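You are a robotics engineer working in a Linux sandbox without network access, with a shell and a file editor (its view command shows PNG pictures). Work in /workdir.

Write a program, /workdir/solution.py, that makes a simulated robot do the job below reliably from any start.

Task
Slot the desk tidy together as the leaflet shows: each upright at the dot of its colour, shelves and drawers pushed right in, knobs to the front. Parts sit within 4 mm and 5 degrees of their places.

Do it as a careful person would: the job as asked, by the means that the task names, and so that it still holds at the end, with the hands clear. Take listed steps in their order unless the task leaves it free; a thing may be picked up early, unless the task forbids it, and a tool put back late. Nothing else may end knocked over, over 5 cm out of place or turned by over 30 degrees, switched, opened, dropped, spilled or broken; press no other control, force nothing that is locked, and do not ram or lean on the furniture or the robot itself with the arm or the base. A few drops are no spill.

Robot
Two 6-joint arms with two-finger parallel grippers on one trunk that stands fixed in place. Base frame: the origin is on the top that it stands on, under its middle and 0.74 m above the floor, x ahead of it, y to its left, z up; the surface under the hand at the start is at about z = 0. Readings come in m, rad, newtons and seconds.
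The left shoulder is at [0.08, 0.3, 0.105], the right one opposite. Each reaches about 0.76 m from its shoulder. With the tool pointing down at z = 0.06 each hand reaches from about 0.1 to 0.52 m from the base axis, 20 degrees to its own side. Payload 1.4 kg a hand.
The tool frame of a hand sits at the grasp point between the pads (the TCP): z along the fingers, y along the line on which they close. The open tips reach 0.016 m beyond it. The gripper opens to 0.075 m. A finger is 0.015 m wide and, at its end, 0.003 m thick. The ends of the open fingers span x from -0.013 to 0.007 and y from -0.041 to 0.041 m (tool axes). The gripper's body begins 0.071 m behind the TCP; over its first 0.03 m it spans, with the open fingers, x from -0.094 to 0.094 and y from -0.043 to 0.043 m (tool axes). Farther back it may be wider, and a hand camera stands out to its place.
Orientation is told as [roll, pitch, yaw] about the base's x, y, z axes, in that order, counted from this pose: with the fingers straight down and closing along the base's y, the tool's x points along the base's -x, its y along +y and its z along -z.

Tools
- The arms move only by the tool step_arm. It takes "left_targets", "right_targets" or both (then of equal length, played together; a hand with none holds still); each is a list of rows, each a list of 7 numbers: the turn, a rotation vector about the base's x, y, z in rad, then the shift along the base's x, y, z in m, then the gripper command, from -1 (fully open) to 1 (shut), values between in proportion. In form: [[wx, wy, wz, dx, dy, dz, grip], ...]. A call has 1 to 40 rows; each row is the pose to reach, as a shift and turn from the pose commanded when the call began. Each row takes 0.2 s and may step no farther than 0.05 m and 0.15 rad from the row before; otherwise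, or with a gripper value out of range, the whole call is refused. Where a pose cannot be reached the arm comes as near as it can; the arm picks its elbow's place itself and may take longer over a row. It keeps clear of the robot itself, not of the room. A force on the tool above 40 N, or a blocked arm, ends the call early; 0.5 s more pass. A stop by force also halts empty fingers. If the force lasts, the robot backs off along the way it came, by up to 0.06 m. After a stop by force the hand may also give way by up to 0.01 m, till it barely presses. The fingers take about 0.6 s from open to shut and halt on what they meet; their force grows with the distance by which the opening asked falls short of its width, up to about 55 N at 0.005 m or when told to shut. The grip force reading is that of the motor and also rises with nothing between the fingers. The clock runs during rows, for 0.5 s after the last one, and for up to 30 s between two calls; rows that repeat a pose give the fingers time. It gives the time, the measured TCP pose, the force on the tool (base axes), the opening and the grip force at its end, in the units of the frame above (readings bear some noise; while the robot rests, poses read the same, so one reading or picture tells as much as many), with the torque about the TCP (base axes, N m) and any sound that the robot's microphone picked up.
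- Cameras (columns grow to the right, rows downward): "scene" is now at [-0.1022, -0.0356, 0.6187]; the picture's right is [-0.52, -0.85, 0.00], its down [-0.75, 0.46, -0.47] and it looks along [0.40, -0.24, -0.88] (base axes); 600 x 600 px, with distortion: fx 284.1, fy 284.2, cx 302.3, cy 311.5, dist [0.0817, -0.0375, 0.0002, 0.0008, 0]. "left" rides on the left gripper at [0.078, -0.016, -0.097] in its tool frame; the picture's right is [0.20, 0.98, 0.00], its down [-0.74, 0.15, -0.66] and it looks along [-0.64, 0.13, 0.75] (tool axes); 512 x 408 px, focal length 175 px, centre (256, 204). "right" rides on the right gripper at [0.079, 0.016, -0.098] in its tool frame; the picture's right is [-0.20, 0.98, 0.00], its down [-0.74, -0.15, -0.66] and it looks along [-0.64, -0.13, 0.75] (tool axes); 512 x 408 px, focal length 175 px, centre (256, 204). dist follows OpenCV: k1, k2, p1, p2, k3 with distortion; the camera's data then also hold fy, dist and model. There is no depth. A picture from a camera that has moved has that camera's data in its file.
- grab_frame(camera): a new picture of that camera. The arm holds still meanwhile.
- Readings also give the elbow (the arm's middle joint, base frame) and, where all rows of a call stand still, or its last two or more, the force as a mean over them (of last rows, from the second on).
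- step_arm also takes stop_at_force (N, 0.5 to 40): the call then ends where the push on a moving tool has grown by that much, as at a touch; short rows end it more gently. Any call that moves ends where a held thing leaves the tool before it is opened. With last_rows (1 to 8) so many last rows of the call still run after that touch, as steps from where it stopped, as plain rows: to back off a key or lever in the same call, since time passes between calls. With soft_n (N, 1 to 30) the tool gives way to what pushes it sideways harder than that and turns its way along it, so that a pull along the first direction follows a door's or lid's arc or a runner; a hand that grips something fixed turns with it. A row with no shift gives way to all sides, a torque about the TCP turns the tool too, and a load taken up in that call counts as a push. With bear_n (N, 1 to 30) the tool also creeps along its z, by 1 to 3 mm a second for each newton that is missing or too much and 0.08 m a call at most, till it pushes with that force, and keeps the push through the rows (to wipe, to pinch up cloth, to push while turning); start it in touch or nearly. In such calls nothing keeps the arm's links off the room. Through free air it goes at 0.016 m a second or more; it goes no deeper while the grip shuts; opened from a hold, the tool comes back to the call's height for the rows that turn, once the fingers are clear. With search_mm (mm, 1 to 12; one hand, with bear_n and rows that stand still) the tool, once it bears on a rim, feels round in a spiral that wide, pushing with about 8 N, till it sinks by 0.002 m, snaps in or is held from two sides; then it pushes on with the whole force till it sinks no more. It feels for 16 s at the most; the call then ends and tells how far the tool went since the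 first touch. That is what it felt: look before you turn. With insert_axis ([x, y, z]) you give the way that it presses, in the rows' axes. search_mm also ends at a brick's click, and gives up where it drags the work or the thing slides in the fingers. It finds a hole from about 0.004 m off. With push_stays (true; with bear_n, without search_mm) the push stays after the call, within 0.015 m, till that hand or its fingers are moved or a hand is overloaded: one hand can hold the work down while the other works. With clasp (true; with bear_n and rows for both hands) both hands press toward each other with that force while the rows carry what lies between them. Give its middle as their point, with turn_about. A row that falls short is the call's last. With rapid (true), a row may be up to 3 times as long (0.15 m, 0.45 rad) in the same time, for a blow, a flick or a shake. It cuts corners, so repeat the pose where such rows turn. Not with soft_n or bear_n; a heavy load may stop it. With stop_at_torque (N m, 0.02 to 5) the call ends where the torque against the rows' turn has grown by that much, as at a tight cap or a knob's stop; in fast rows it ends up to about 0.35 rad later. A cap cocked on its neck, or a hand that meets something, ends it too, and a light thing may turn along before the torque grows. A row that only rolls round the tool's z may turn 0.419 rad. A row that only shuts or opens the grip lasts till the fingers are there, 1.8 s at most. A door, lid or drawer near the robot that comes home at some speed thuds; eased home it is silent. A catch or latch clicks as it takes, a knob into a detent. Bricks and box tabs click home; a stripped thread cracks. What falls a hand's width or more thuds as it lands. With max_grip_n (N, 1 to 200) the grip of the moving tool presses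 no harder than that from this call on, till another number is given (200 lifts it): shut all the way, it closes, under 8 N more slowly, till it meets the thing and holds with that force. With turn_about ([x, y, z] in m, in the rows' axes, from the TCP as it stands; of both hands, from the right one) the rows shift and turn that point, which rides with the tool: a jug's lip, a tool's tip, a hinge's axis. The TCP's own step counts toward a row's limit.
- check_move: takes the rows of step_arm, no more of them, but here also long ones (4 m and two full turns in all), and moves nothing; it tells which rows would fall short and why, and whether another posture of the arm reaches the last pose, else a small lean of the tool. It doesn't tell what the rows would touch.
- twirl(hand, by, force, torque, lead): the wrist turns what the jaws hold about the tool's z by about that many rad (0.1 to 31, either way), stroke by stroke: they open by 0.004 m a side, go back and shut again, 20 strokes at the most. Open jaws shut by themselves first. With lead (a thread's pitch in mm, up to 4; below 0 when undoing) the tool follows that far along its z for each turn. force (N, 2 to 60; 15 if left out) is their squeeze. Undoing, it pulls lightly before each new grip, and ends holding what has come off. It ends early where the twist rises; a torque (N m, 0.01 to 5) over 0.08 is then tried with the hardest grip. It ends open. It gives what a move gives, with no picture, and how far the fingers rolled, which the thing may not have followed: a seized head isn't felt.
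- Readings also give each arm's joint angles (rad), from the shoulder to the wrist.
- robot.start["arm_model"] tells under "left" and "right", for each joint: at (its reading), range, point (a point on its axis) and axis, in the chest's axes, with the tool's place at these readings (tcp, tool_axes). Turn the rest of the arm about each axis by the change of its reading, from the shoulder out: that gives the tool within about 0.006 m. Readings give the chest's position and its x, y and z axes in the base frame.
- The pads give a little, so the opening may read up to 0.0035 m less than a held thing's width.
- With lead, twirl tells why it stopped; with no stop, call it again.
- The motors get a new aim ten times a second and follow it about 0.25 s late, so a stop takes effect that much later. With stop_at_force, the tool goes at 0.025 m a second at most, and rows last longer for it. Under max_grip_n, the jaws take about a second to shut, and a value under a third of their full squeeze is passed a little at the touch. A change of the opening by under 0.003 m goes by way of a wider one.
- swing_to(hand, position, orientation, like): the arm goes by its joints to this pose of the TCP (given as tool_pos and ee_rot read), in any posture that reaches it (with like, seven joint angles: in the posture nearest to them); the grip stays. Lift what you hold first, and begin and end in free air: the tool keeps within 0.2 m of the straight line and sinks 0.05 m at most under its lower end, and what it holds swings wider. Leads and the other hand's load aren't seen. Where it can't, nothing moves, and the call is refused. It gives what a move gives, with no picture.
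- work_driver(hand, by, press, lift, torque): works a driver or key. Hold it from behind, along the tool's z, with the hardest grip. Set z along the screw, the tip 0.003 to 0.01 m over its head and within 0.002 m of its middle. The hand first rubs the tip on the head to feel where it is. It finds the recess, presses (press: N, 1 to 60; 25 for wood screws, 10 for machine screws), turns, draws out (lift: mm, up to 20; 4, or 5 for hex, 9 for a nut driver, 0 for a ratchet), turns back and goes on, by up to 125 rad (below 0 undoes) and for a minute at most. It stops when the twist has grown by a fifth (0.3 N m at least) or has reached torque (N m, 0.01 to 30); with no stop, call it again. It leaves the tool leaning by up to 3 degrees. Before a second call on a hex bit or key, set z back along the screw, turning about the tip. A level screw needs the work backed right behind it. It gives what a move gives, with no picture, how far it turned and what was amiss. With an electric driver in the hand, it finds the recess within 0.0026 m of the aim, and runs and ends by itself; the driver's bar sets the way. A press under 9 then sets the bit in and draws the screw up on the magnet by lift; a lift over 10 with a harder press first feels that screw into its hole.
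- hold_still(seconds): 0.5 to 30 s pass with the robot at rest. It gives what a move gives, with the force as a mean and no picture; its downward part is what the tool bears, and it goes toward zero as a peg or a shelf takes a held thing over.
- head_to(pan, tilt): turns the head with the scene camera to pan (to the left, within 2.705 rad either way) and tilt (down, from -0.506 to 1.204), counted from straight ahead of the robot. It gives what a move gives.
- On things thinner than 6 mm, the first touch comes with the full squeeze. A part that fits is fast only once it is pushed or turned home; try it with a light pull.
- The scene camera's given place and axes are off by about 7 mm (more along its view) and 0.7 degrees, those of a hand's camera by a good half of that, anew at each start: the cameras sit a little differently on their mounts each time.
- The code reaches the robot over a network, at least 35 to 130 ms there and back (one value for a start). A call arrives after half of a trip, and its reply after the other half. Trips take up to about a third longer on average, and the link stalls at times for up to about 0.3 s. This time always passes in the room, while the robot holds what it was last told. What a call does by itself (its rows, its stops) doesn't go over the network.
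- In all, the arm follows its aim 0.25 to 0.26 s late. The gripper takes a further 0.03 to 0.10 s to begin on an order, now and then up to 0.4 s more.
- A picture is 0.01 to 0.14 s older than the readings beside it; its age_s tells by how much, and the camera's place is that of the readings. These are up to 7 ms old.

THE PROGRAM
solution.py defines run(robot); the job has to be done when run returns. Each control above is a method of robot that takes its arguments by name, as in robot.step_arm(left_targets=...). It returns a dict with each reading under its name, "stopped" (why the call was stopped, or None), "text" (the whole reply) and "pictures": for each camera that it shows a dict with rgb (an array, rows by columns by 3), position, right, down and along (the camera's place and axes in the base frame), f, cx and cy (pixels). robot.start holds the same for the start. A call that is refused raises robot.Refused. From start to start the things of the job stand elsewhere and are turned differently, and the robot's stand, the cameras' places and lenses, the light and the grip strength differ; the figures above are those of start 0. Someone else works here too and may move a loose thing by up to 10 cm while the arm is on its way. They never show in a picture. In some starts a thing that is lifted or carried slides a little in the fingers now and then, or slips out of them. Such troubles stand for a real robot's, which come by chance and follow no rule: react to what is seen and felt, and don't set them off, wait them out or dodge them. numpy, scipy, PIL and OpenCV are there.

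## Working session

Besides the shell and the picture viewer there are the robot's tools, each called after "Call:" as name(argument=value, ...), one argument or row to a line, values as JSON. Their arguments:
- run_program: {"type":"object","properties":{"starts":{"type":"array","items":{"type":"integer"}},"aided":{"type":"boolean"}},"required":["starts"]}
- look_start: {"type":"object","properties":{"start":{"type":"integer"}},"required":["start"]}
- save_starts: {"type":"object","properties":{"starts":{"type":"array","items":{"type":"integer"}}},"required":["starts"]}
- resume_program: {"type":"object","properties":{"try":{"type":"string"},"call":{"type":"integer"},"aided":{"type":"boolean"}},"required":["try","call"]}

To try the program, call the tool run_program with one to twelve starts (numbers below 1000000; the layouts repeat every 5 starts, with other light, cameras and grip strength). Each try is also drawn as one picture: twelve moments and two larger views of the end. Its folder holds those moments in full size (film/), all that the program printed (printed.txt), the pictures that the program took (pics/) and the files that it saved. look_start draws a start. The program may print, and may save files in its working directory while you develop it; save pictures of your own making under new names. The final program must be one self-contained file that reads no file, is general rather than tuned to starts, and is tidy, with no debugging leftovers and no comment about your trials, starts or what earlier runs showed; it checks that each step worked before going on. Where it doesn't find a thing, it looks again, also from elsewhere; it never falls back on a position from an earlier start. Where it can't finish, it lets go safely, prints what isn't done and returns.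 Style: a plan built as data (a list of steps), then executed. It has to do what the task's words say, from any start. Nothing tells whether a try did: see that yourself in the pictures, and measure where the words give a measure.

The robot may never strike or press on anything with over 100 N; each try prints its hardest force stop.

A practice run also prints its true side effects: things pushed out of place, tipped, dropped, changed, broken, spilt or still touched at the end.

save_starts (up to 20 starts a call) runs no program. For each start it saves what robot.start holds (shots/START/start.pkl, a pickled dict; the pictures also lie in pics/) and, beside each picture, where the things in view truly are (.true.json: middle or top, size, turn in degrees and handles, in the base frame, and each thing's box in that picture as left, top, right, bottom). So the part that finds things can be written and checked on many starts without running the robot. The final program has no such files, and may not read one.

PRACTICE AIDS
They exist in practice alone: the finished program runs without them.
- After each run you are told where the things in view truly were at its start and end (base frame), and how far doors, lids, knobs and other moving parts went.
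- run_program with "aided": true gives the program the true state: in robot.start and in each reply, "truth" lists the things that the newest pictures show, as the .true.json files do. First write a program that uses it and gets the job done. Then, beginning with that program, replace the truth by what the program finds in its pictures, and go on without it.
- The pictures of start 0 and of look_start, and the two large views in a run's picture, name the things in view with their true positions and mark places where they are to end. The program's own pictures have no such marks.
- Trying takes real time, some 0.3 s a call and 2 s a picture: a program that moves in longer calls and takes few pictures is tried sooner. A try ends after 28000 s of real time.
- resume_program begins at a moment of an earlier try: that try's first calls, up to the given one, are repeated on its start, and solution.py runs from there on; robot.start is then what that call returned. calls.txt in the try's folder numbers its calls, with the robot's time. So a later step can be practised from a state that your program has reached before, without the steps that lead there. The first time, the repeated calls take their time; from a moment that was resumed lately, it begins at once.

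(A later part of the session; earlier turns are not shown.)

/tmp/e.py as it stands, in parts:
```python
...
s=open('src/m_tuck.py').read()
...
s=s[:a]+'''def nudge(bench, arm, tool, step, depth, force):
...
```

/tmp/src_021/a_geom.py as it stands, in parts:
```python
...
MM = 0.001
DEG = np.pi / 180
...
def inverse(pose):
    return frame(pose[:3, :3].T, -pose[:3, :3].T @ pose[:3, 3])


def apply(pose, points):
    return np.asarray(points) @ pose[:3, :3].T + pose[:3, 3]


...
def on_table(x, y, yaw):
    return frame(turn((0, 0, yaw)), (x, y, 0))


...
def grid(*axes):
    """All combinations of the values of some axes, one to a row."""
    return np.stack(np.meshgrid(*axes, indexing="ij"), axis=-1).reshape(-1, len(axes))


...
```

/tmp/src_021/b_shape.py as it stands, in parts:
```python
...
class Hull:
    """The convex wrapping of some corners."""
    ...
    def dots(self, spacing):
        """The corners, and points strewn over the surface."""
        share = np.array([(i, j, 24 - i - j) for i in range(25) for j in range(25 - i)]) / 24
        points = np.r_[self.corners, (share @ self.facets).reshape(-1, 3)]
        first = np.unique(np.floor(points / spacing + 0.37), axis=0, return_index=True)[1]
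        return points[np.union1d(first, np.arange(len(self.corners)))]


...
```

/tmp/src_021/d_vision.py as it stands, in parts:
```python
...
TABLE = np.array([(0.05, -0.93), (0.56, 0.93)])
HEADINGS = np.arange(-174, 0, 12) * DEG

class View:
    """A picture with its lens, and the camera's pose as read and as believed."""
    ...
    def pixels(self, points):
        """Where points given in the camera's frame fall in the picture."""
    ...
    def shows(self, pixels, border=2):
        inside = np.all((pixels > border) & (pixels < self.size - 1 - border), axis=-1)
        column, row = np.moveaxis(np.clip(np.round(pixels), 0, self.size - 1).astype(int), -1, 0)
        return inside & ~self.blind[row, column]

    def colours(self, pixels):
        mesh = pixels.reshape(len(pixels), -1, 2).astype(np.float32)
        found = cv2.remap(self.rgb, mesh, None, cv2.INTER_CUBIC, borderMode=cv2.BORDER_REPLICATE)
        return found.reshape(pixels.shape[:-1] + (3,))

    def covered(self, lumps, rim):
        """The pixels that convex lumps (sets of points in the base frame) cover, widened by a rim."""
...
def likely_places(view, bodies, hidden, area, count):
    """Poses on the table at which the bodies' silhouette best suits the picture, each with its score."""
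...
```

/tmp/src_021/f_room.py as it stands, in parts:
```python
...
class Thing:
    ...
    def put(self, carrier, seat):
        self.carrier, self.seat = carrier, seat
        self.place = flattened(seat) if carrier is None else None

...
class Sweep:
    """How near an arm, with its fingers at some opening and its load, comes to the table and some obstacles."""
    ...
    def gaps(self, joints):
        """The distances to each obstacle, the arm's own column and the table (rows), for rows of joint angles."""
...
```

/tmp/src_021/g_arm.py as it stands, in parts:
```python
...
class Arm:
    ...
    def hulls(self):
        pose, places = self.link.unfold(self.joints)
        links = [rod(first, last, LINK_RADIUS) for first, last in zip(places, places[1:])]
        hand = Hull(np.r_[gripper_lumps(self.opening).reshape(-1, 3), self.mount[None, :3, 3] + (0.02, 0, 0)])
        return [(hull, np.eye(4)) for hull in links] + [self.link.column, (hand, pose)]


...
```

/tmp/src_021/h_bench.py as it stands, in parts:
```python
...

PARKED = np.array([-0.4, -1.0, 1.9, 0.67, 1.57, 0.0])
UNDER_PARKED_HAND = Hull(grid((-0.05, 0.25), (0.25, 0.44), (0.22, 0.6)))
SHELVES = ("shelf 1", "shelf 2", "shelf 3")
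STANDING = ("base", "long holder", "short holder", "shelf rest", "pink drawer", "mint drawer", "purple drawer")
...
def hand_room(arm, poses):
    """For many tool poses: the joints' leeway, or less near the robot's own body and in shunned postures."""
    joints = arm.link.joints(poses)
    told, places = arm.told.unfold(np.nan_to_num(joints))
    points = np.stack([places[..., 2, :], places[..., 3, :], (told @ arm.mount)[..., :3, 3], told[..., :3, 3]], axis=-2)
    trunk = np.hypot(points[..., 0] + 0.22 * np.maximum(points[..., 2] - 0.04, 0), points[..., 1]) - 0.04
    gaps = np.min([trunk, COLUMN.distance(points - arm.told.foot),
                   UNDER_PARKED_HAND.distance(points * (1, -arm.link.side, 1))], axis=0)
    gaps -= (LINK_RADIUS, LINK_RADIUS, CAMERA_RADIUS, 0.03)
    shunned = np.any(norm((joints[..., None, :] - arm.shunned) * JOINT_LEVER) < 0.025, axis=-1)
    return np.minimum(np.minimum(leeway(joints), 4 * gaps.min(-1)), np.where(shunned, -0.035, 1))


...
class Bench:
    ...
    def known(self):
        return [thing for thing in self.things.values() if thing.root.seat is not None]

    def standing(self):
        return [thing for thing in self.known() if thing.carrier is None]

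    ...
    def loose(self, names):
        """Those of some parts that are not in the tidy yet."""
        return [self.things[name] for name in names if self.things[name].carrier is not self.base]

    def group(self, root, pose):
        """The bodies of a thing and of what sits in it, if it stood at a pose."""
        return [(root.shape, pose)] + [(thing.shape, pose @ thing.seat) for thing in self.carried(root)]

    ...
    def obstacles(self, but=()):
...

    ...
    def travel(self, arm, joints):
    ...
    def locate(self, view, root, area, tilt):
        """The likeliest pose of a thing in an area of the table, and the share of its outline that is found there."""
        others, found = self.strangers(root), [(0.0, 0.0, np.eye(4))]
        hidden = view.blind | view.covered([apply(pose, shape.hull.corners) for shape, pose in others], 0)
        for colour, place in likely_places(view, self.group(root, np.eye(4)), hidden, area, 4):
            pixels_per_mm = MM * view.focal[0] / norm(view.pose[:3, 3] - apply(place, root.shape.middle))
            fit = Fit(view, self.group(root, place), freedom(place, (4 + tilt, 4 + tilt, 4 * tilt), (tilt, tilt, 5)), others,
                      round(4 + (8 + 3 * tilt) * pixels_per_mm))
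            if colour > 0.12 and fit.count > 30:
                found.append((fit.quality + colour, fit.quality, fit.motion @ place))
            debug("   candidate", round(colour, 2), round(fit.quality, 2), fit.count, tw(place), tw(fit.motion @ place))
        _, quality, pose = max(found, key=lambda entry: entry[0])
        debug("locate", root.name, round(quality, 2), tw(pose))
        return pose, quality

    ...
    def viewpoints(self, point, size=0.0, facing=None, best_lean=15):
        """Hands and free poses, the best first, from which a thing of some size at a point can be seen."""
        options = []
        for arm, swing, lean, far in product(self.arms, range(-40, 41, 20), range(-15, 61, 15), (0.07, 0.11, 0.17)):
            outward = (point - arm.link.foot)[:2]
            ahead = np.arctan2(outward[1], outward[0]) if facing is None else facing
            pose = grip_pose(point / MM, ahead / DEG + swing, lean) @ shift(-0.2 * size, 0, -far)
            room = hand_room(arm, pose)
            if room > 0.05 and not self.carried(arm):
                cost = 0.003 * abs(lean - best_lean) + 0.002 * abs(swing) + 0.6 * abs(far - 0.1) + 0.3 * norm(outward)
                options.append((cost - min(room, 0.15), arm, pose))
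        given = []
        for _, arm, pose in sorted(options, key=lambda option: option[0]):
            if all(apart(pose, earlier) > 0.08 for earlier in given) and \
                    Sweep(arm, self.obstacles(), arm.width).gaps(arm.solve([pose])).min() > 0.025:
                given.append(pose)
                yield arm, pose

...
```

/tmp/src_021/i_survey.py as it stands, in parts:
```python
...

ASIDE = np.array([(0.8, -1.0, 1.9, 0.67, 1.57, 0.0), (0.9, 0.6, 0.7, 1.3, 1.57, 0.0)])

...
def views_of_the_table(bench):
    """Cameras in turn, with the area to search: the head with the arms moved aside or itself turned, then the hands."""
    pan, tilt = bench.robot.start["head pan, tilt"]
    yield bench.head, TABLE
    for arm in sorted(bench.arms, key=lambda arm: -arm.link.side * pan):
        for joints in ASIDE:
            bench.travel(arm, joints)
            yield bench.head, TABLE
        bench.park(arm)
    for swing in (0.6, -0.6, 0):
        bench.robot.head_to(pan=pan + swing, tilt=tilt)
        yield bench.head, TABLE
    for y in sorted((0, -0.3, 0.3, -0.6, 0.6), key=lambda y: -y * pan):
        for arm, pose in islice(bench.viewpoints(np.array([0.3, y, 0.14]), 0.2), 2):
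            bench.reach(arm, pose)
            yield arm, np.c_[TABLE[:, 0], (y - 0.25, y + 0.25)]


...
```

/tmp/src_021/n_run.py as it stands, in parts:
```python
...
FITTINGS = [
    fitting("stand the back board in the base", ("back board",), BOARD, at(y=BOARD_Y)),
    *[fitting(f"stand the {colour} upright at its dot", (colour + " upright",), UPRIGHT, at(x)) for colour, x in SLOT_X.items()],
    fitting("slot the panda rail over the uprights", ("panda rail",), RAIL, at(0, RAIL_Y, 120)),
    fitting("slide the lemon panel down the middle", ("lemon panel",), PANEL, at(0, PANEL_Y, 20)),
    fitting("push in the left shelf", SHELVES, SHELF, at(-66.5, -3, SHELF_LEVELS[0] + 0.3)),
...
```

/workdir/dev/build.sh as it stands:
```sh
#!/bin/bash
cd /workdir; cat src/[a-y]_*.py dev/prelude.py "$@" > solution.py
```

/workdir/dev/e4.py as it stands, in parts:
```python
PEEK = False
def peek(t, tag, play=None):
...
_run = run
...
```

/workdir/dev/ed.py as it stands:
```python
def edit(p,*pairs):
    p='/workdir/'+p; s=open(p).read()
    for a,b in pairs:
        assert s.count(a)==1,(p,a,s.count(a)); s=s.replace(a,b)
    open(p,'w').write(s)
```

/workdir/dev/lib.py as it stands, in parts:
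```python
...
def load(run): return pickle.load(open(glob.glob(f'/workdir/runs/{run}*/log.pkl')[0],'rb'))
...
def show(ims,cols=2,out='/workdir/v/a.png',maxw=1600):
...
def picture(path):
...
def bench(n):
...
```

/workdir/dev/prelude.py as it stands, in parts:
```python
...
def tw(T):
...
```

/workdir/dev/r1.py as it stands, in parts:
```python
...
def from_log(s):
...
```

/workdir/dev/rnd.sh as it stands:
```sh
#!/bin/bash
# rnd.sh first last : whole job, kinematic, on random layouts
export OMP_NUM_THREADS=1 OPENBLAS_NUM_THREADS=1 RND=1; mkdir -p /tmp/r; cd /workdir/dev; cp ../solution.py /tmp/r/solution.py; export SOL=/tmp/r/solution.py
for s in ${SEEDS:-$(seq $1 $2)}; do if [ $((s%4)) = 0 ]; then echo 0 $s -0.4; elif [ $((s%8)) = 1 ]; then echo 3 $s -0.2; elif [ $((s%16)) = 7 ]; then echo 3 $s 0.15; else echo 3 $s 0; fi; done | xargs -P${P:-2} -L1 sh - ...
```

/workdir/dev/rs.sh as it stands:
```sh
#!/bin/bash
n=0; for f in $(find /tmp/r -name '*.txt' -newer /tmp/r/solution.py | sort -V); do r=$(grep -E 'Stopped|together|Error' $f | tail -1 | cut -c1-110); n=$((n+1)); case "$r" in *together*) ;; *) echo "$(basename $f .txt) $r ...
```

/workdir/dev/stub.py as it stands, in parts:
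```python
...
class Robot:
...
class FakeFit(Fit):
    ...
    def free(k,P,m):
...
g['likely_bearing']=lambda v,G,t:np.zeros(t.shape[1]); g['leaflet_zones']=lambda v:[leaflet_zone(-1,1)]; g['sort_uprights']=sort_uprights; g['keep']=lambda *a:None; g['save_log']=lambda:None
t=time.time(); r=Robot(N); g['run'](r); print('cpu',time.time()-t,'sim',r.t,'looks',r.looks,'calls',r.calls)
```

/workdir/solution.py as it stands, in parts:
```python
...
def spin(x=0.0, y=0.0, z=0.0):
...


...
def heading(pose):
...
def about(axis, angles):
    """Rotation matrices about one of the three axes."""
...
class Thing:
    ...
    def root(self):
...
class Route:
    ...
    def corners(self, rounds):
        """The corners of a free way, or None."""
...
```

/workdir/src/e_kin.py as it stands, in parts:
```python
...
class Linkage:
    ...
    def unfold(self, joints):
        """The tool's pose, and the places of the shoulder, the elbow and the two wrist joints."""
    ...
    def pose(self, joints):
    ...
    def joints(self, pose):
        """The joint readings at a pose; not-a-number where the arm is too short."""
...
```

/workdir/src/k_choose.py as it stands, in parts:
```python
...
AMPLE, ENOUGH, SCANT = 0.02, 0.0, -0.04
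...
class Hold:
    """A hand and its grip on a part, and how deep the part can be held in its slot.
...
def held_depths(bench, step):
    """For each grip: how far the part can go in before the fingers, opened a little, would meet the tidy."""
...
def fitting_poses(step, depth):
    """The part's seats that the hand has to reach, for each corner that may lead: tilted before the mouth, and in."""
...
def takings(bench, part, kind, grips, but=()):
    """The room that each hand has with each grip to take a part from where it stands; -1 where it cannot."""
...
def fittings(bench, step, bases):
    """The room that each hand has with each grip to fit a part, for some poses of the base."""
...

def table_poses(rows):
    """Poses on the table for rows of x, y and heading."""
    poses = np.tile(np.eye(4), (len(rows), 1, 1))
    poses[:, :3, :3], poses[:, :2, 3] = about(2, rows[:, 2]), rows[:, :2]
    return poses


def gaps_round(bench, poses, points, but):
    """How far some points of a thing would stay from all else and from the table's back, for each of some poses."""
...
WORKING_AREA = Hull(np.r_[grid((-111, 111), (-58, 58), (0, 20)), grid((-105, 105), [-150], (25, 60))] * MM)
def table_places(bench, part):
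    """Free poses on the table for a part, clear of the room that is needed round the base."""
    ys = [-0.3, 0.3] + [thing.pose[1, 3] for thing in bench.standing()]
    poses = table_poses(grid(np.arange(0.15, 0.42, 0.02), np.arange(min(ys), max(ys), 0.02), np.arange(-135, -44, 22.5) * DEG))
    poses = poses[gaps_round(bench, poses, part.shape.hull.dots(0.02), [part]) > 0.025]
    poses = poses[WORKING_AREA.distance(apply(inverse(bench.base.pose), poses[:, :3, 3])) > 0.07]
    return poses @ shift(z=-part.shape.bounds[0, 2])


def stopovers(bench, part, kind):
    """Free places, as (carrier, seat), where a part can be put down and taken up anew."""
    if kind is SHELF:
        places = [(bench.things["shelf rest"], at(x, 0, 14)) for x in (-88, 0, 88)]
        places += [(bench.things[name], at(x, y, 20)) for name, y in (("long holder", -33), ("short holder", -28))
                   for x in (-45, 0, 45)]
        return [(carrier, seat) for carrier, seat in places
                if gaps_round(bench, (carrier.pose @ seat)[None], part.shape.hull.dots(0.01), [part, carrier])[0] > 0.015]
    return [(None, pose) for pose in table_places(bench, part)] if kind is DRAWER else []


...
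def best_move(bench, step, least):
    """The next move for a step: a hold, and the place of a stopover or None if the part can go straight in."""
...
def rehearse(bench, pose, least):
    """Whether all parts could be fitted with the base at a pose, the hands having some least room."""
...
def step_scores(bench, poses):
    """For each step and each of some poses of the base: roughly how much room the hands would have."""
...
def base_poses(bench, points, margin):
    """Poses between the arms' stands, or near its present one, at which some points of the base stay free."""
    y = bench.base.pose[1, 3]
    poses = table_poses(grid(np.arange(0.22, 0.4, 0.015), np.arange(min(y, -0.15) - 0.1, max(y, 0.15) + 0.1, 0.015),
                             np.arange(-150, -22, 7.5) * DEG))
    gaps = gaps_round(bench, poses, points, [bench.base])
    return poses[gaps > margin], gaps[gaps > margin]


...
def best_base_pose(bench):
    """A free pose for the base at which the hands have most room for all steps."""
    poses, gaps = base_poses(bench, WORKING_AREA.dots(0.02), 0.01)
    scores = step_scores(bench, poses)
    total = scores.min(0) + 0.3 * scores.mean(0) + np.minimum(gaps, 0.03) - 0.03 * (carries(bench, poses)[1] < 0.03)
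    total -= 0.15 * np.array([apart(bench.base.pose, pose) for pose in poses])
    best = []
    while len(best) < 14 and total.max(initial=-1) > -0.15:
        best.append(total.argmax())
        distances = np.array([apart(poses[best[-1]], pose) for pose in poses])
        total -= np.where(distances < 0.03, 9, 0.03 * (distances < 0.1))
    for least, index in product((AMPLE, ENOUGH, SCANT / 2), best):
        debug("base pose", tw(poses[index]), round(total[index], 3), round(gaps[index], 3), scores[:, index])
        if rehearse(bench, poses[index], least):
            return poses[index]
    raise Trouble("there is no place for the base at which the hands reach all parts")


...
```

```bash
cd /workdir; dev/rs.sh; grep -h cpu /tmp/r/{0,8,24,32,31,46,4,10,29,51,11,16,20}.txt | cut -c1-30
```

```text
0 Stopped: there is no place for the base at which the hands reach all parts. Not done: set the base down within
4 Stopped: the blue upright does not show in the tidy. Not done: stand the blue upright at its dot; slot the pan
8 Stopped: there is no place for the base at which the hands reach all parts. Not done: set the base down within
20 Stopped: the blue upright does not show in the tidy. Not done: stand the blue upright at its dot; slot the pan
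24 Stopped: there is no place for the base at which the hands reach all parts. Not done: set the base down within
31 Stopped: there is no place for the base at which the hands reach all parts. Not done: set the base down within
32 Stopped: there is no place for the base at which the hands reach all parts. Not done: set the base down within
46 Stopped: there is no place for the base at which the hands reach all parts. Not done: set the base down within
of 13
cpu 100.70905423164368 sim 96.
cpu 265.94727897644043 sim 139
cpu 227.81071829795837 sim 101
cpu 219.8921308517456 sim 104.
cpu 22.458019018173218 sim 134
cpu 28.90633988380432 sim 122.
cpu 63.28734803199768 sim 295.
cpu 39.44812846183777 sim 1100
cpu 34.837770223617554 sim 108
cpu 43.1920280456543 sim 1133.
cpu 41.70121121406555 sim 1264
cpu 65.87963509559631 sim 1174
cpu 40.188156604766846 sim 289
```

```bash
cd /workdir; for s in 24 8; do grep -E "base pose|rehearsal fails" /tmp/r/$s.txt | head -28 | cut -c8-150 | sed 's/  */ /g' | paste - - | cut -c1-175; done; grep -B12 -m1 TROUBLE /tmp/r/4.txt | cut -c1-130;  grep layout /tmp/r/4.txt; grep "base pose" /tmp/r/4.txt | tail -1
```

```text
base pose [ 310. -298.15 0. -0. -0. -150. ] -9.031 0.011 [0.22 0.23 0.23 0.25 0.17 0.22 0.19 0.25 0.17 0.13 0.25 0.04 0.15]	rehearsal fails push in the mint drawer [ 310. -298
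base pose [ 310. -328.15 0. -0. -0. -150. ] -9.045 0.022 [0.22 0.23 0.23 0.25 0.22 0.22 0.17 0.25 0.1 0.09 0.25 0.02 0.09]	rehearsal fails push in the lower right shelf [ 310.
base pose [ 385. -328.15 0. 0. 0. -90. ] -9.043 0.017 [ 0.08 0.23 0.23 0.25 0.23 -0.01 0.02 0.05 0.09 0.17 0.03 0.	rehearsal fails slot the panda rail over the uprights [ 385.
base pose [ 325. -313.15 0. -0. -0. -142.5 ] -9.046 0.012 [0.22 0.23 0.23 0.25 0.23 0.22 0.23 0.25 0.11 0.1 0.25 0.03 0.1 ]	rehearsal fails push in the lower right shelf [ 325
base pose [ 310. -253.15 0. 0. 0. -75. ] -9.019 0.018 [ 0.2 0.23 0.17 0.25 0.23 0.18 0.01 -0.02 -0.03 0.1 -0.03 -0.	rehearsal fails slide the lemon panel down the middle [ 310
base pose [ 325. -343.15 0. -0. -0. -142.5 ] -9.05 0.012 [0.22 0.23 0.23 0.25 0.23 0.22 0.23 0.25 0.07 0.08 0.25 0.03 0.1 ]	rehearsal fails push in the lower right shelf [ 325
base pose [ 295. -328.15 0. 0. 0. -60. ] -9.065 0.012 [ 0.05 0.18 0.14 0.25 0.23 0.03 -0.02 -0.07 0.25 0.25 -0.07 0.	rehearsal fails slide the lemon panel down the middle [ 29
base pose [ 385. -298.15 0. 0. 0. -90. ] -9.067 0.017 [ 0.13 0.23 0.23 0.25 0.23 -0.02 0.02 0.12 0.06 0.16 0.11 -0.	rehearsal fails slot the panda rail over the uprights [ 385
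base pose [ 310. -358.15 0. -0. -0. -150. ] -9.055 0.024 [0.22 0.23 0.23 0.25 0.23 0.22 0.18 0.25 0.06 0.06 0.25 0.02 0.08]	rehearsal fails push in the lower right shelf [ 310
base pose [ 220. -283.15 0. 0. 0. -82.5 ] -9.092 0.037 [ 0.15 0.18 0.09 0.18 0.17 0.04 -0.09 -0.08 -0.07 -0.06 -0.08 -0.	rehearsal fails slide the lemon panel down the middle 
base pose [ 280. -313.15 0. 0. 0. -52.5 ] -9.081 0.015 [ 0.05 0.18 0.11 0.25 0.23 0.01 -0.08 -0.09 0.25 0.23 -0.08 0.	rehearsal fails slot the panda rail over the uprights [ 2
base pose [ 220. -313.15 0. -0. -0. -142.5 ] -9.081 0.011 [ 0.14 0.23 0.21 0.09 -0.01 0.14 0.05 0.23 -0.09 -0.09 0.12 -0.	rehearsal fails stand the blue upright at its dot [ 2
base pose [ 355. -313.15 0. 0. 0. -90. ] -9.082 0.032 [ 0.14 0.23 0.22 0.25 0.23 0.02 0.03 0. -0.04 0.16 0. -0.	rehearsal fails slot the panda rail over the uprights [ 355. -3
base pose [ 235. -298.15 0. 0. 0. -90. ] -9.102 0.04 [ 0.17 0.18 0.09 0.18 0.17 0.03 -0.06 -0.07 -0.07 -0.07 -0.07 -0.1	rehearsal fails slide the lemon panel down the middle [
base pose [ 325. -299.62 0. -0. -0. -142.5 ] -8.963 0.012 [0.23 0.25 0.25 0.25 0.25 0.22 0.22 0.25 0.14 0.13 0.25 0.14 0.14]	rehearsal fails push in the lower right shelf [ 32
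base pose [ 310. -314.62 0. -0. -0. -150. ] -8.978 0.023 [0.23 0.25 0.25 0.25 0.23 0.22 0.21 0.25 0.13 0.12 0.25 0.08 0.11]	rehearsal fails push in the lower right shelf [ 310
base pose [ 340. -269.62 0. -0. -0. -120. ] -9.008 0.014 [0.23 0.25 0.25 0.25 0.25 0.22 0.24 0.25 0.06 0.07 0.25 0.09 0.09]	rehearsal fails push in the lower right shelf [ 340
base pose [ 385. -314.62 0. 0. 0. -90. ] -8.99 0.017 [0.15 0.25 0.25 0.25 0.25 0.04 0.06 0.05 0.06 0.2 0.04 0.05 0.09]	rehearsal fails push in the left shelf [ 385. -314.62 0.
base pose [ 325. -344.62 0. -0. -0. -142.5 ] -9.008 0.012 [0.23 0.25 0.25 0.25 0.25 0.22 0.22 0.25 0.07 0.08 0.25 0.09 0.09]	rehearsal fails push in the lower right shelf [ 32
base pose [ 295. -284.62 0. 0. 0. -82.5 ] -9.073 0.021 [ 0.2 0.25 0.25 0.25 0.25 0.08 0.03 -0.02 -0.02 0.1 -0.02 -0.	rehearsal fails push in the left shelf [ 295. -284.62 0. 0
base pose [ 355. -344.62 0. -0. -0. -97.5 ] -9.005 0.019 [ 0.19 0.25 0.25 0.25 0.25 0.05 0.06 0. -0.01 0.14 -0.01 -0.	rehearsal fails push in the left shelf [ 355. -344.62 0. 
base pose [ 310. -284.62 0. -0. -0. -150. ] -9.055 0.01 [0.23 0.25 0.25 0.25 0.2 0.23 0.22 0.25 0.17 0.15 0.25 0.04 0.14]	rehearsal fails push in the purple drawer [ 310. -284
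base pose [ 325. -224.62 0. 0. 0. -37.5 ] -9.066 0.012 [ 0.22 0.23 0.25 0.25 0.25 0.19 -0.03 -0.02 0.25 0.25 -0.07 0.	rehearsal fails slide the lemon panel down the middle [ 3
base pose [ 280. -299.62 0. 0. 0. -90. ] -9.069 0.026 [ 0.22 0.25 0.21 0.21 0.21 0.05 0.02 -0.01 -0.05 0.03 0.02 -0.	rehearsal fails push in the left shelf [ 280. -299.62 0. 0
base pose [ 325. -284.62 0. -0. -0. -127.5 ] -9.058 0.016 [0.23 0.25 0.25 0.25 0.25 0.22 0.25 0.25 0.04 0.04 0.25 0.05 0.05]	rehearsal fails push in the lower right shelf [ 32
base pose [ 370. -269.62 0. 0. 0. -82.5 ] -9.064 0.018 [ 0.18 0.25 0.25 0.25 0.25 0.05 0.06 0.03 0.01 0.18 0.03 -0.	rehearsal fails push in the left shelf [ 370. -269.62 0. 0.
base pose [ 325. -254.62 0. 0. 0. -45. ] -9.072 0.015 [ 0.2 0.23 0.25 0.25 0.25 0.16 -0.01 -0.04 0.25 0.25 -0.08 0.	rehearsal fails slide the lemon panel down the middle [ 325
base pose [ 235. -299.62 0. 0. 0. -90. ] -9.074 0.026 [ 0.19 0.19 0.17 0.18 0.19 0.04 -0.04 -0.05 -0.05 0. -0.05 -0.	rehearsal fails slide the lemon panel down the middle [ 23
 280.0   held blue upright 0.9 300 [-0.  0. -3. -0.  0. -0.]
 281.0   settle [ 0.02 -0.15  0.13 -0.86  0.01 -0.01] [-1. -1.  1. -1.  1. -1.] 0.29
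 281.0 find right base 0.9 300 [0. 0. 0. 0. 0. 0.]
 281.0   learn base 0 0.0
 281.0   offsets [ 0.09  0.5   0.58 -2.25 -1.2  -0.55] place [ 250.   -292.94 -150.  ] seen [ 0.  0.  0. -0. -0.  0.]
 281.0   held blue upright 0.9 300 [-0. -0.  0. -0.  0. -0.]
 281.0   held blue upright 0.9 300 [ 0. -0. -3. -0.  0. -0.]
 282.0   settle [ 0.02  0.   -0.    0.    0.   -0.  ] [-1. -1.  1. -1.  1. -1.] 0.0
 282.0   > hover    [-3. -0. -6.  7.  7. -0.] F [ 0.2  0.2 -0.8] seen 
 283.8   settle [ 0.18  1.02 -1.41  0.12 -0.06  0.85] [ 1.  1. -1. -1.  1.  1.] 0.38
 285.0   settle [-0.01 -0.88  1.36  0.03 -0.06 -0.  ] [ 1. -1.  1. -1.  1.  1.] 0.38
Trying again to stand the blue upright at its dot: the blue upright does not show in the tidy.
 290.4 TROUBLE the blue upright does not show in the tidy
layout -0.4 {'base': [305.0, -298.0, -57.0], 'long holder': [379.0, -20.0, -97.0], 'short holder': [298.0, -547.0, -64.0], 'shelf rest': [210.0, 11.0, -90.0], 'pink drawer': [203.0, -615.0, -56.0], 'mint drawer': [221.0, -750.0, -60.0], 'purple drawer': [421.0, -640.0, -88.0]}
  28.0 base pose [ 250.   -292.94    0.     -0.     -0.   -150.  ] -9.07 0.011 [ 0.16  0.23  0.19  0.14  0.    0.2   0.12  0.23  0.01  0.01  0.15 -0.02 -0.02]
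```

```bash
cd /workdir/dev; cat > p_tmp.py <<'EOF'
from ed import edit
edit('src/h_bench.py',
('''PARKED = np.array([-0.4, -1.0, 1.9, 0.67, 1.57, 0.0])
UNDER_PARKED_HAND = Hull(grid((-0.05, 0.25), (0.25, 0.44), (0.22, 0.6)))
''','''PARKED = np.array([-0.3, -0.87, 1.9, -0.5, 1.57, 0.0])
PARKED_ARM = Hull(grid((-0.2, 0.14), (0.22, 0.38), (0, 0.7)))
'''),
('UNDER_PARKED_HAND.distance','PARKED_ARM.distance'),
('range(-40, 41, 20), range(-15, 61, 15)','range(-80, 81, 20), range(-15, 61, 15)'))
edit('src/i_survey.py',
('(0.8, -1.0, 1.9, 0.67, 1.57, 0.0), (0.9','(0.9'),
('''ASIDE = np.array([(0.9, 0.6, 0.7, 1.3, 1.57, 0.0)])''','''ASIDE = np.array([0.9, 0.6, 0.7, 1.3, 1.57, 0.0])'''),
('''        for joints in ASIDE:
            bench.travel(arm, joints)
            yield bench.head, TABLE
''','''        bench.travel(arm, ASIDE)
        yield bench.head, TABLE
'''))
edit('src/k_choose.py',('round(total[index], 3), ',''))
EOF
python3 p_tmp.py; cat > r4.py <<'EOF'
from lib import *
b=bench(0)
for q in (PARKED,ASIDE):
    P,pl=b.arms[1].link.unfold(q); print(pl.round(3),P[:3,3].round(3),(P@b.arms[1].mount)[:3,3].round(3), b.arms[1].link.joints(P))
S=pickle.load(open('/workdir/shots/0/start.pkl','rb')); v=View(S['pictures']['scene'])
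xs=np.arange(.5,.1,-.05); ys=np.arange(.45,-.86,-.025)
for qr in (np.array([-0.4, -1.0, 1.9, 0.67, 1.57, 0.0]),PARKED,ASIDE):
    b.arms[0].joints=PARKED; b.arms[1].joints=qr
    v.blind=v.covered([apply(pose, hull.corners) for arm in b.arms for hull, pose in arm.hulls()], 4)
    ok=v.shows(v.pixels(apply(inverse(v.pose),grid(xs,ys,[.02])))).reshape(len(xs),-1)
    print('\n'.join(''.join('.' if k else '#' for k in r) for r in ok)); print()
EOF
python3 r4.py
```

```text
[[ 0.08 -0.31  0.1 ]
 [-0.11 -0.25  0.28]
 [ 0.06 -0.3   0.45]
 [ 0.09 -0.31  0.52]] [ 0.21 -0.35  0.64] [ 0.23 -0.34  0.51] [-0.3  -0.87  1.9  -0.5   1.57 -0.  ]
[[ 0.07 -0.28  0.1 ]
 [ 0.17 -0.17  0.32]
 [ 0.3   0.01  0.45]
 [ 0.33  0.04  0.38]] [0.35 0.07 0.22] [ 0.27 -0.01  0.26] [0.9  0.6  0.7  1.3  1.57 0.  ]
###........................................##########
###.......................................###########
###......................................############
##............................................#######
##..........................................#########
##........................................###########
##.............................###......#############
########.....................########..##############

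###..............................................####
###.............................................#####
###...........................................#######
##...........................................########
##.........................................##########
##........................................###########
##.............................###......#############
########.....................########.###############

###.........########...############..................
###.....................###########..................
###.......................#########..................
##.........................########..................
##.........................########..................
##..........................#######..................
##..........................######...................
########....................#########................
```

```bash
cd /workdir/dev; cat > p_tmp.py <<'EOF'
from ed import edit
edit('dev/stub.py',
('''t=time.time(); r=Robot(N)''','''if 'STOP' in os.environ:
    del g['PLAN'][2:]; g['attempt']=lambda b,s:s.action(b,s)
t=time.time(); r=Robot(N)'''))
EOF
python3 p_tmp.py; cd ..; dev/build.sh dev/e4.py; STOP=1 SEEDS="0 8 24 32 31 46 4 12 16 20 28 36" timeout 560 dev/rnd.sh; dev/rs.sh | cut -c1-80; grep -H cpu $(find /tmp/r -name '*.txt' -newer /tmp/r/solution.py | sort -V) | cut -c1-30
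```

```text
0 Stopped: there is no place for the base at which the hands reach all parts. No
8 Stopped: there is no place for the base at which the hands reach all parts. No
16 Stopped: there is no place for the base at which the hands reach all parts. N
20 Stopped: there is no place for the base at which the hands reach all parts. N
24 Stopped: there is no place for the base at which the hands reach all parts. N
31 Stopped: there is no place for the base at which the hands reach all parts. N
32 Stopped: there is no place for the base at which the hands reach all parts. N
46 Stopped: there is no place for the base at which the hands reach all parts. N
of 12
/tmp/r/0.txt:cpu 35.1664130687
/tmp/r/4.txt:cpu 43.8955433368
/tmp/r/8.txt:cpu 81.2596368789
/tmp/r/12.txt:cpu 17.805384397
/tmp/r/16.txt:cpu 59.450033187
/tmp/r/20.txt:cpu 67.713815212
/tmp/r/24.txt:cpu 66.478295087
/tmp/r/28.txt:cpu 11.494379520
/tmp/r/31.txt:cpu 7.1574332714
/tmp/r/32.txt:cpu 67.495016813
/tmp/r/36.txt:cpu 12.177783250
/tmp/r/46.txt:cpu 8.7798686027
```

```bash
cd /workdir/dev; cat > r5.py <<'EOF'
from r1 import *
s=sys.argv[1]; b=from_log(s); x,y,w=map(float,sys.argv[2:5])
b.base.put(None,on_table(x*MM,y*MM,w*DEG))
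for k,step in enumerate(FITTINGS):
    K=step.kind
    if k>=int(sys.argv[5]) and k<=int(sys.argv[6]):
        f=fittings(b,step,b.base.pose[None])[...,0]; print(step.title,'fit',f.round(2).tolist(), held_depths(b,step))
        for p in b.loose(step.parts):
            t=takings(b,p,K,[*K.grips,*K.spare_grips]); print('   ',p.name,tw(p.pose)[[0,1,5]],t.round(2).tolist())
        for a in (0,1):
            for g in range(len(K.grips)):
                if f[a,g]>-0.05:
                    h=Hold(b.arms[a],b.loose(step.parts)[0],K,K.grips[g],held_depths(b,step)[g])
                    sw=Sweep(h.arm,b.obstacles([h.part]),h.grip.opening*MM)
                    G=sw.gaps(h.arm.link.joints(b.base.pose@fitting_poses(step,h.depth)[0,:2]@h.grip.pose)).min(1)
                    names=['trunk']*2+['wall','zone']+[t.name for t in b.known() if t is not h.part]+['column','table']
                    print('    clear',a,g,names[G.argmin()],G.min().round(3))
        print('   stopovers',[(c and c.name,tw(st)[:2].tolist()) for c,st in stopovers(b,b.loose(step.parts)[0],K)][:9])
    m=best_move(b,step,SCANT/2)
    if not m: print('FAIL',step.title)
    (m[0].part if m else b.loose(step.parts)[0]).put(b.base,step.home)
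EOF
python3 r5.py 8 325 -300 -142.5 7 8 | cut -c1-260
```

```text
push in the left shelf fit [[-1.0, -1.0, 0.29, -2.0, 0.33], [0.39, 0.45, 0.33, -0.55, 0.17]] [58, 42, 66, 20, 72]
    shelf 1 [ 226.78   54.   -105.  ] [[0.2, 0.24, 0.17, 0.3, 0.15, 0.49, 0.21, 0.47, -1.0, 0.46, -1.0, -1.0, -1.0], [0.31, 0.35, 0.29, 0.38, 0.26, 0.39, 0.26, 0.44, 0.08, 0.4, -1.0, -1.0, -1.0]]
    shelf 2 [ 204.  -31. -105.] [[-1.0, 0.05, -1.0, 0.14, -1.0, 0.38, 0.09, 0.36, -1.0, 0.34, -1.0, -1.0, -1.0], [-1.0, 0.09, -1.0, 0.17, -1.0, 0.5, 0.4, 0.38, 0.24, 0.36, -1.0, -1.0, -1.0]]
    shelf 3 [ 181.22 -116.   -105.  ] [[0.14, 0.18, 0.12, 0.24, 0.11, 0.15, -1.0, 0.2, -1.0, 0.19, -1.0, -1.0, -1.0], [-1.0, 0.1, -1.0, 0.17, -1.0, 0.5, 0.45, 0.38, 0.3, 0.36, -1.0, -1.0, -1.0]]
    clear 0 2 long holder 0.027
    clear 0 4 shelf 2 0.01
    clear 1 0 long holder 0.026
    clear 1 1 long holder 0.025
    clear 1 2 long holder 0.027
    clear 1 4 shelf 2 0.009
   stopovers [('shelf rest', [-88.0, 0.0]), ('long holder', [-45.0, -33.0]), ('long holder', [0.0, -33.0]), ('long holder', [45.0, -33.0]), ('short holder', [-45.0, -28.0]), ('short holder', [0.0, -28.0]), ('short holder', [45.0, -28.0])]
push in the lower right shelf fit [[-1.0, -1.0, -1.0, -2.0, -0.02], [0.13, 0.13, 0.13, -0.88, -0.07]] [58, 42, 66, 20, 72]
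    shelf 2 [ 204.  -31. -105.] [[-1.0, 0.05, -1.0, 0.14, -1.0, 0.38, 0.09, 0.36, -1.0, 0.34, -1.0, -1.0, -1.0], [-1.0, 0.09, -1.0, 0.17, -1.0, 0.5, 0.4, 0.38, 0.24, 0.36, -1.0, -1.0, -1.0]]
    shelf 3 [ 181.22 -116.   -105.  ] [[0.14, 0.18, 0.12, 0.24, 0.11, 0.15, -1.0, 0.2, -1.0, 0.19, -1.0, -1.0, -1.0], [-1.0, 0.1, -1.0, 0.17, -1.0, 0.5, 0.45, 0.38, 0.3, 0.36, -1.0, -1.0, -1.0]]
    clear 0 4 shelf 3 0.012
    clear 1 0 column 0.002
    clear 1 1 column 0.002
    clear 1 2 column 0.003
   stopovers [('shelf rest', [-88.0, 0.0]), ('shelf rest', [0.0, 0.0]), ('long holder', [-45.0, -33.0]), ('long holder', [0.0, -33.0]), ('long holder', [45.0, -33.0]), ('short holder', [-45.0, -28.0]), ('short holder', [0.0, -28.0]), ('short holder', [45.0, -2
FAIL push in the mint drawer
```

```bash
cd /workdir/dev; cat > r6.py <<'EOF'
from r1 import *
for s in sys.argv[1:]:
    b=from_log(s)
    poses = table_poses(grid(np.arange(0.22, 0.4, 0.015), np.arange(0.0,0.36,0.02), np.arange(-150, 8, 7.5) * DEG))
    gaps=gaps_round(b,poses,WORKING_AREA.dots(0.02),[b.base]); poses=poses[gaps>.01]
    sc=step_scores(b,poses)
    print('==',s,{k[:5]:tw(b.things[k].pose)[[0,1,5]].round().tolist() for k in ('long holder','short holder','shelf rest')})
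    for lim in (.25,.36):
        m=sc.min(0)-9*(poses[:,1,3]>lim); i=m.argmax(); print('  ',tw(poses[i])[[0,1,5]],sc[:,i].round(2),rehearse(b,poses[i],SCANT/2))
EOF
python3 r6.py 0 8 16 20 24 32 | cut -c1-200
```

```text
== 0 {'long ': [375.0, -1.0, -61.0], 'short': [326.0, -516.0, -122.0], 'shelf': [239.0, -44.0, -73.0]}
   [220. 240. -60.] [ 0.25 -0.27 -0.06  0.16  0.22  0.19  0.08 -0.11  0.16  0.17 -0.13  0.13  0.06] False
   [295. 300.   0.] [0.24 0.1  0.21 0.21 0.13 0.23 0.23 0.17 0.15 0.15 0.18 0.2  0.07] False
== 8 {'long ': [421.0, 4.0, -96.0], 'short': [224.0, -537.0, -115.0], 'shelf': [204.0, -31.0, -105.0]}
   [280. 240. -15.] [0.12 0.06 0.21 0.13 0.22 0.23 0.17 0.12 0.25 0.22 0.12 0.25 0.25] True
   [295. 260. -15.] [0.14 0.1  0.19 0.13 0.22 0.23 0.2  0.15 0.22 0.22 0.16 0.25 0.24] True
== 16 {'long ': [395.0, -18.0, -121.0], 'short': [313.0, -514.0, -119.0], 'shelf': [173.0, -2.0, -58.0]}
   [ 220.  220. -135.] [ 0.2  -0.98 -0.98 -0.98 -0.12  0.19  0.01  0.08 -0.16 -0.14  0.   -0.11 -0.09] False
   [ 220.  220. -135.] [ 0.2  -0.98 -0.98 -0.98 -0.12  0.19  0.01  0.08 -0.16 -0.14  0.   -0.11 -0.09] False
== 20 {'long ': [405.0, -38.0, -117.0], 'short': [154.0, -508.0, -76.0], 'shelf': [201.0, -6.0, -104.0]}
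   [ 220.  220. -150.] [ 0.17 -0.98 -0.98 -0.98 -0.01  0.12  0.05  0.22 -0.21 -0.16  0.03 -0.14 -0.13] False
   [ 220.  220. -150.] [ 0.17 -0.98 -0.98 -0.98 -0.01  0.12  0.05  0.22 -0.21 -0.16  0.03 -0.14 -0.13] False
== 24 {'long ': [404.0, -24.0, -84.0], 'short': [313.0, -551.0, -72.0], 'shelf': [235.0, -1.0, -95.0]}
   [ 220.  220. -150.] [ 0.17 -0.98 -0.98 -0.98 -0.98  0.12 -0.17  0.22 -0.21 -0.16  0.03 -0.14 -0.13] False
   [325.  280.   -7.5] [0.23 0.12 0.22 0.21 0.21 0.23 0.25 0.22 0.19 0.19 0.23 0.16 0.16] True
== 32 {'long ': [393.0, -13.0, -57.0], 'short': [332.0, -523.0, -66.0], 'shelf': [202.0, -26.0, -86.0]}
   [ 220.  220. -150.] [ 0.03 -0.98 -0.98 -0.98 -0.98  0.12 -0.17  0.22 -0.21 -0.16  0.03 -0.14 -0.13] False
   [325.  300.   -7.5] [0.23 0.12 0.21 0.21 0.2  0.23 0.25 0.18 0.19 0.18 0.21 0.2  0.18] False
```

```bash
cd /workdir; ls runs/020_start60/pics | head -30; cat > dev/r7.py <<'EOF'
from lib import *
ims=[]
for f in sys.argv[1:]:
    v=View(picture(f)); xs=np.arange(.9,-.3,-.004); ys=np.arange(1.2,-1.3,-.004)
    P=grid(xs,ys,[0.]); loc=apply(inverse(v.pose),P); px=v.pixels(loc)
    im=v.colours(px.reshape(len(xs),len(ys),2))*((loc[:,2]>0.05)&v.shows(px)).reshape(len(xs),-1,1)
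    im=np.clip(im[...,::-1],0,255).astype(np.uint8).copy()
    for y in np.arange(-1.2,1.21,.2): j=int((1.2-y)/.004); im[::4,min(j,im.shape[1]-1)]=(0,255,0); cv2.putText(im,f'{y:.1f}',(j-12,12),0,.4,(255,255,255))
    for x in (0,.2,.4,.6): im[int((.9-x)/.004),::4]=(0,255,0)
    ims.append(im)
show(ims,2)
EOF
python3 dev/r7.py $(ls runs/020_start60/pics/*scene.png | sed -n '4p;5p') runs/021_start43/pics/000_scene.png runs/021_start44/pics/000_scene.png
```

```text
000_left.json
000_left.png
000_right.json
000_right.png
000_scene.json
000_scene.png
009_scene.json
009_scene.png
012_scene.json
012_scene.png
017_scene.json
017_scene.png
021_scene.json
021_scene.png
023_scene.json
023_scene.png
025_scene.json
025_scene.png
028_left.json
028_left.png
033_right.json
033_right.png
036_right.json
036_right.png
```

View /workdir/v/a.png

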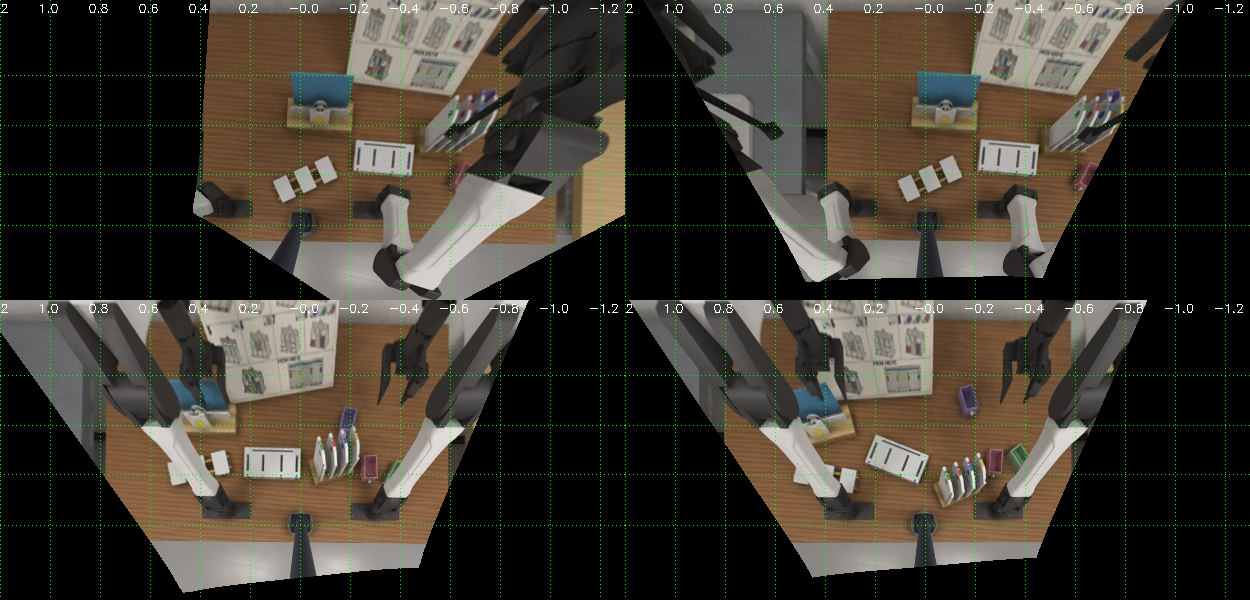

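```bash
cd /workdir/dev; cat > p_tmp.py <<'EOF'
from ed import edit
edit('src/k_choose.py',
('''def table_poses(rows):
    """Poses on the table for rows of x, y and heading."""
    poses = np.tile(np.eye(4), (len(rows), 1, 1))
    poses[:, :3, :3], poses[:, :2, 3] = about(2, rows[:, 2]), rows[:, :2]
    return poses
''','''def table_poses(bench, shape, xs, headings):
    """Poses for a shape on what surely is table: between the arms' stands, or between things that stand on it."""
    ys = np.concatenate([(-0.38, 0.38), *(apply(thing.pose, thing.shape.hull.corners)[:, 1] for thing in bench.standing())])
    rows = grid(xs, np.arange(ys.min(), ys.max(), xs[1] - xs[0]), headings * DEG)
    poses = np.tile(np.eye(4), (len(rows), 1, 1))
    poses[:, :3, :3], poses[:, :2, 3] = about(2, rows[:, 2]), rows[:, :2]
    reach = poses[:, 1, :3] @ shape.hull.corners.T + poses[:, 1, 3:]
    return poses[(reach.min(1) > ys.min()) & (reach.max(1) < ys.max())]
'''),
('''    ys = [-0.3, 0.3] + [thing.pose[1, 3] for thing in bench.standing()]
    poses = table_poses(grid(np.arange(0.15, 0.42, 0.02), np.arange(min(ys), max(ys), 0.02), np.arange(-135, -44, 22.5) * DEG))
''','''    poses = table_poses(bench, part.shape, np.arange(0.15, 0.42, 0.02), np.arange(-135, -44, 22.5))
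'''),
('''    """Poses between the arms' stands, or near its present one, at which some points of the base stay free."""
    y = bench.base.pose[1, 3]
    poses = table_poses(grid(np.arange(0.22, 0.4, 0.015), np.arange(min(y, -0.15) - 0.1, max(y, 0.15) + 0.1, 0.015),
                             np.arange(-150, -22, 7.5) * DEG))
''','''    """Poses on the table at which some points of the base stay free, and how far these are from other things."""
    poses = table_poses(bench, bench.base.shape, np.arange(0.22, 0.4, 0.015), np.arange(-172.5, 1, 7.5))
    poses = poses[gaps_round(bench, poses, points[::12], [bench.base]) > margin]
'''))
edit('src/d_vision.py',('HEADINGS = np.arange(-174, 0, 12) * DEG','HEADINGS = np.arange(-84, 90, 12) * DEG'))
edit('src/h_bench.py',
('''        for colour, place in likely_places(view, self.group(root, np.eye(4)), hidden, area, 4):
''','''        turned = spin(z=-np.pi / 2 if root.place is None else heading(root.place))
        for colour, place in likely_places(view, self.group(root, turned), hidden, area, 4):
            place = place @ turned
'''))
EOF
python3 p_tmp.py; cd ..; dev/build.sh dev/e4.py; STOP=1 SEEDS="0 8 24 32 31 46 4 12 16 20 28 36" timeout 560 dev/rnd.sh; dev/rs.sh | cut -c1-80; grep -H cpu $(find /tmp/r -name '*.txt' -newer /tmp/r/solution.py | sort -V) | cut -c1-30
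```

```text
31 Stopped: there is no place for the base at which the hands reach all parts. N
46 Stopped: there is no place for the base at which the hands reach all parts. N
of 12
/tmp/r/0.txt:cpu 12.8048105239
/tmp/r/4.txt:cpu 9.84364628791
/tmp/r/8.txt:cpu 14.7479422092
/tmp/r/12.txt:cpu 10.035906791
/tmp/r/16.txt:cpu 10.633553266
/tmp/r/20.txt:cpu 8.9648663997
/tmp/r/24.txt:cpu 9.8781032562
/tmp/r/28.txt:cpu 9.1396794319
/tmp/r/31.txt:cpu 6.2358276844
/tmp/r/32.txt:cpu 8.7209863662
/tmp/r/36.txt:cpu 10.013613462
/tmp/r/46.txt:cpu 5.0933606624
```

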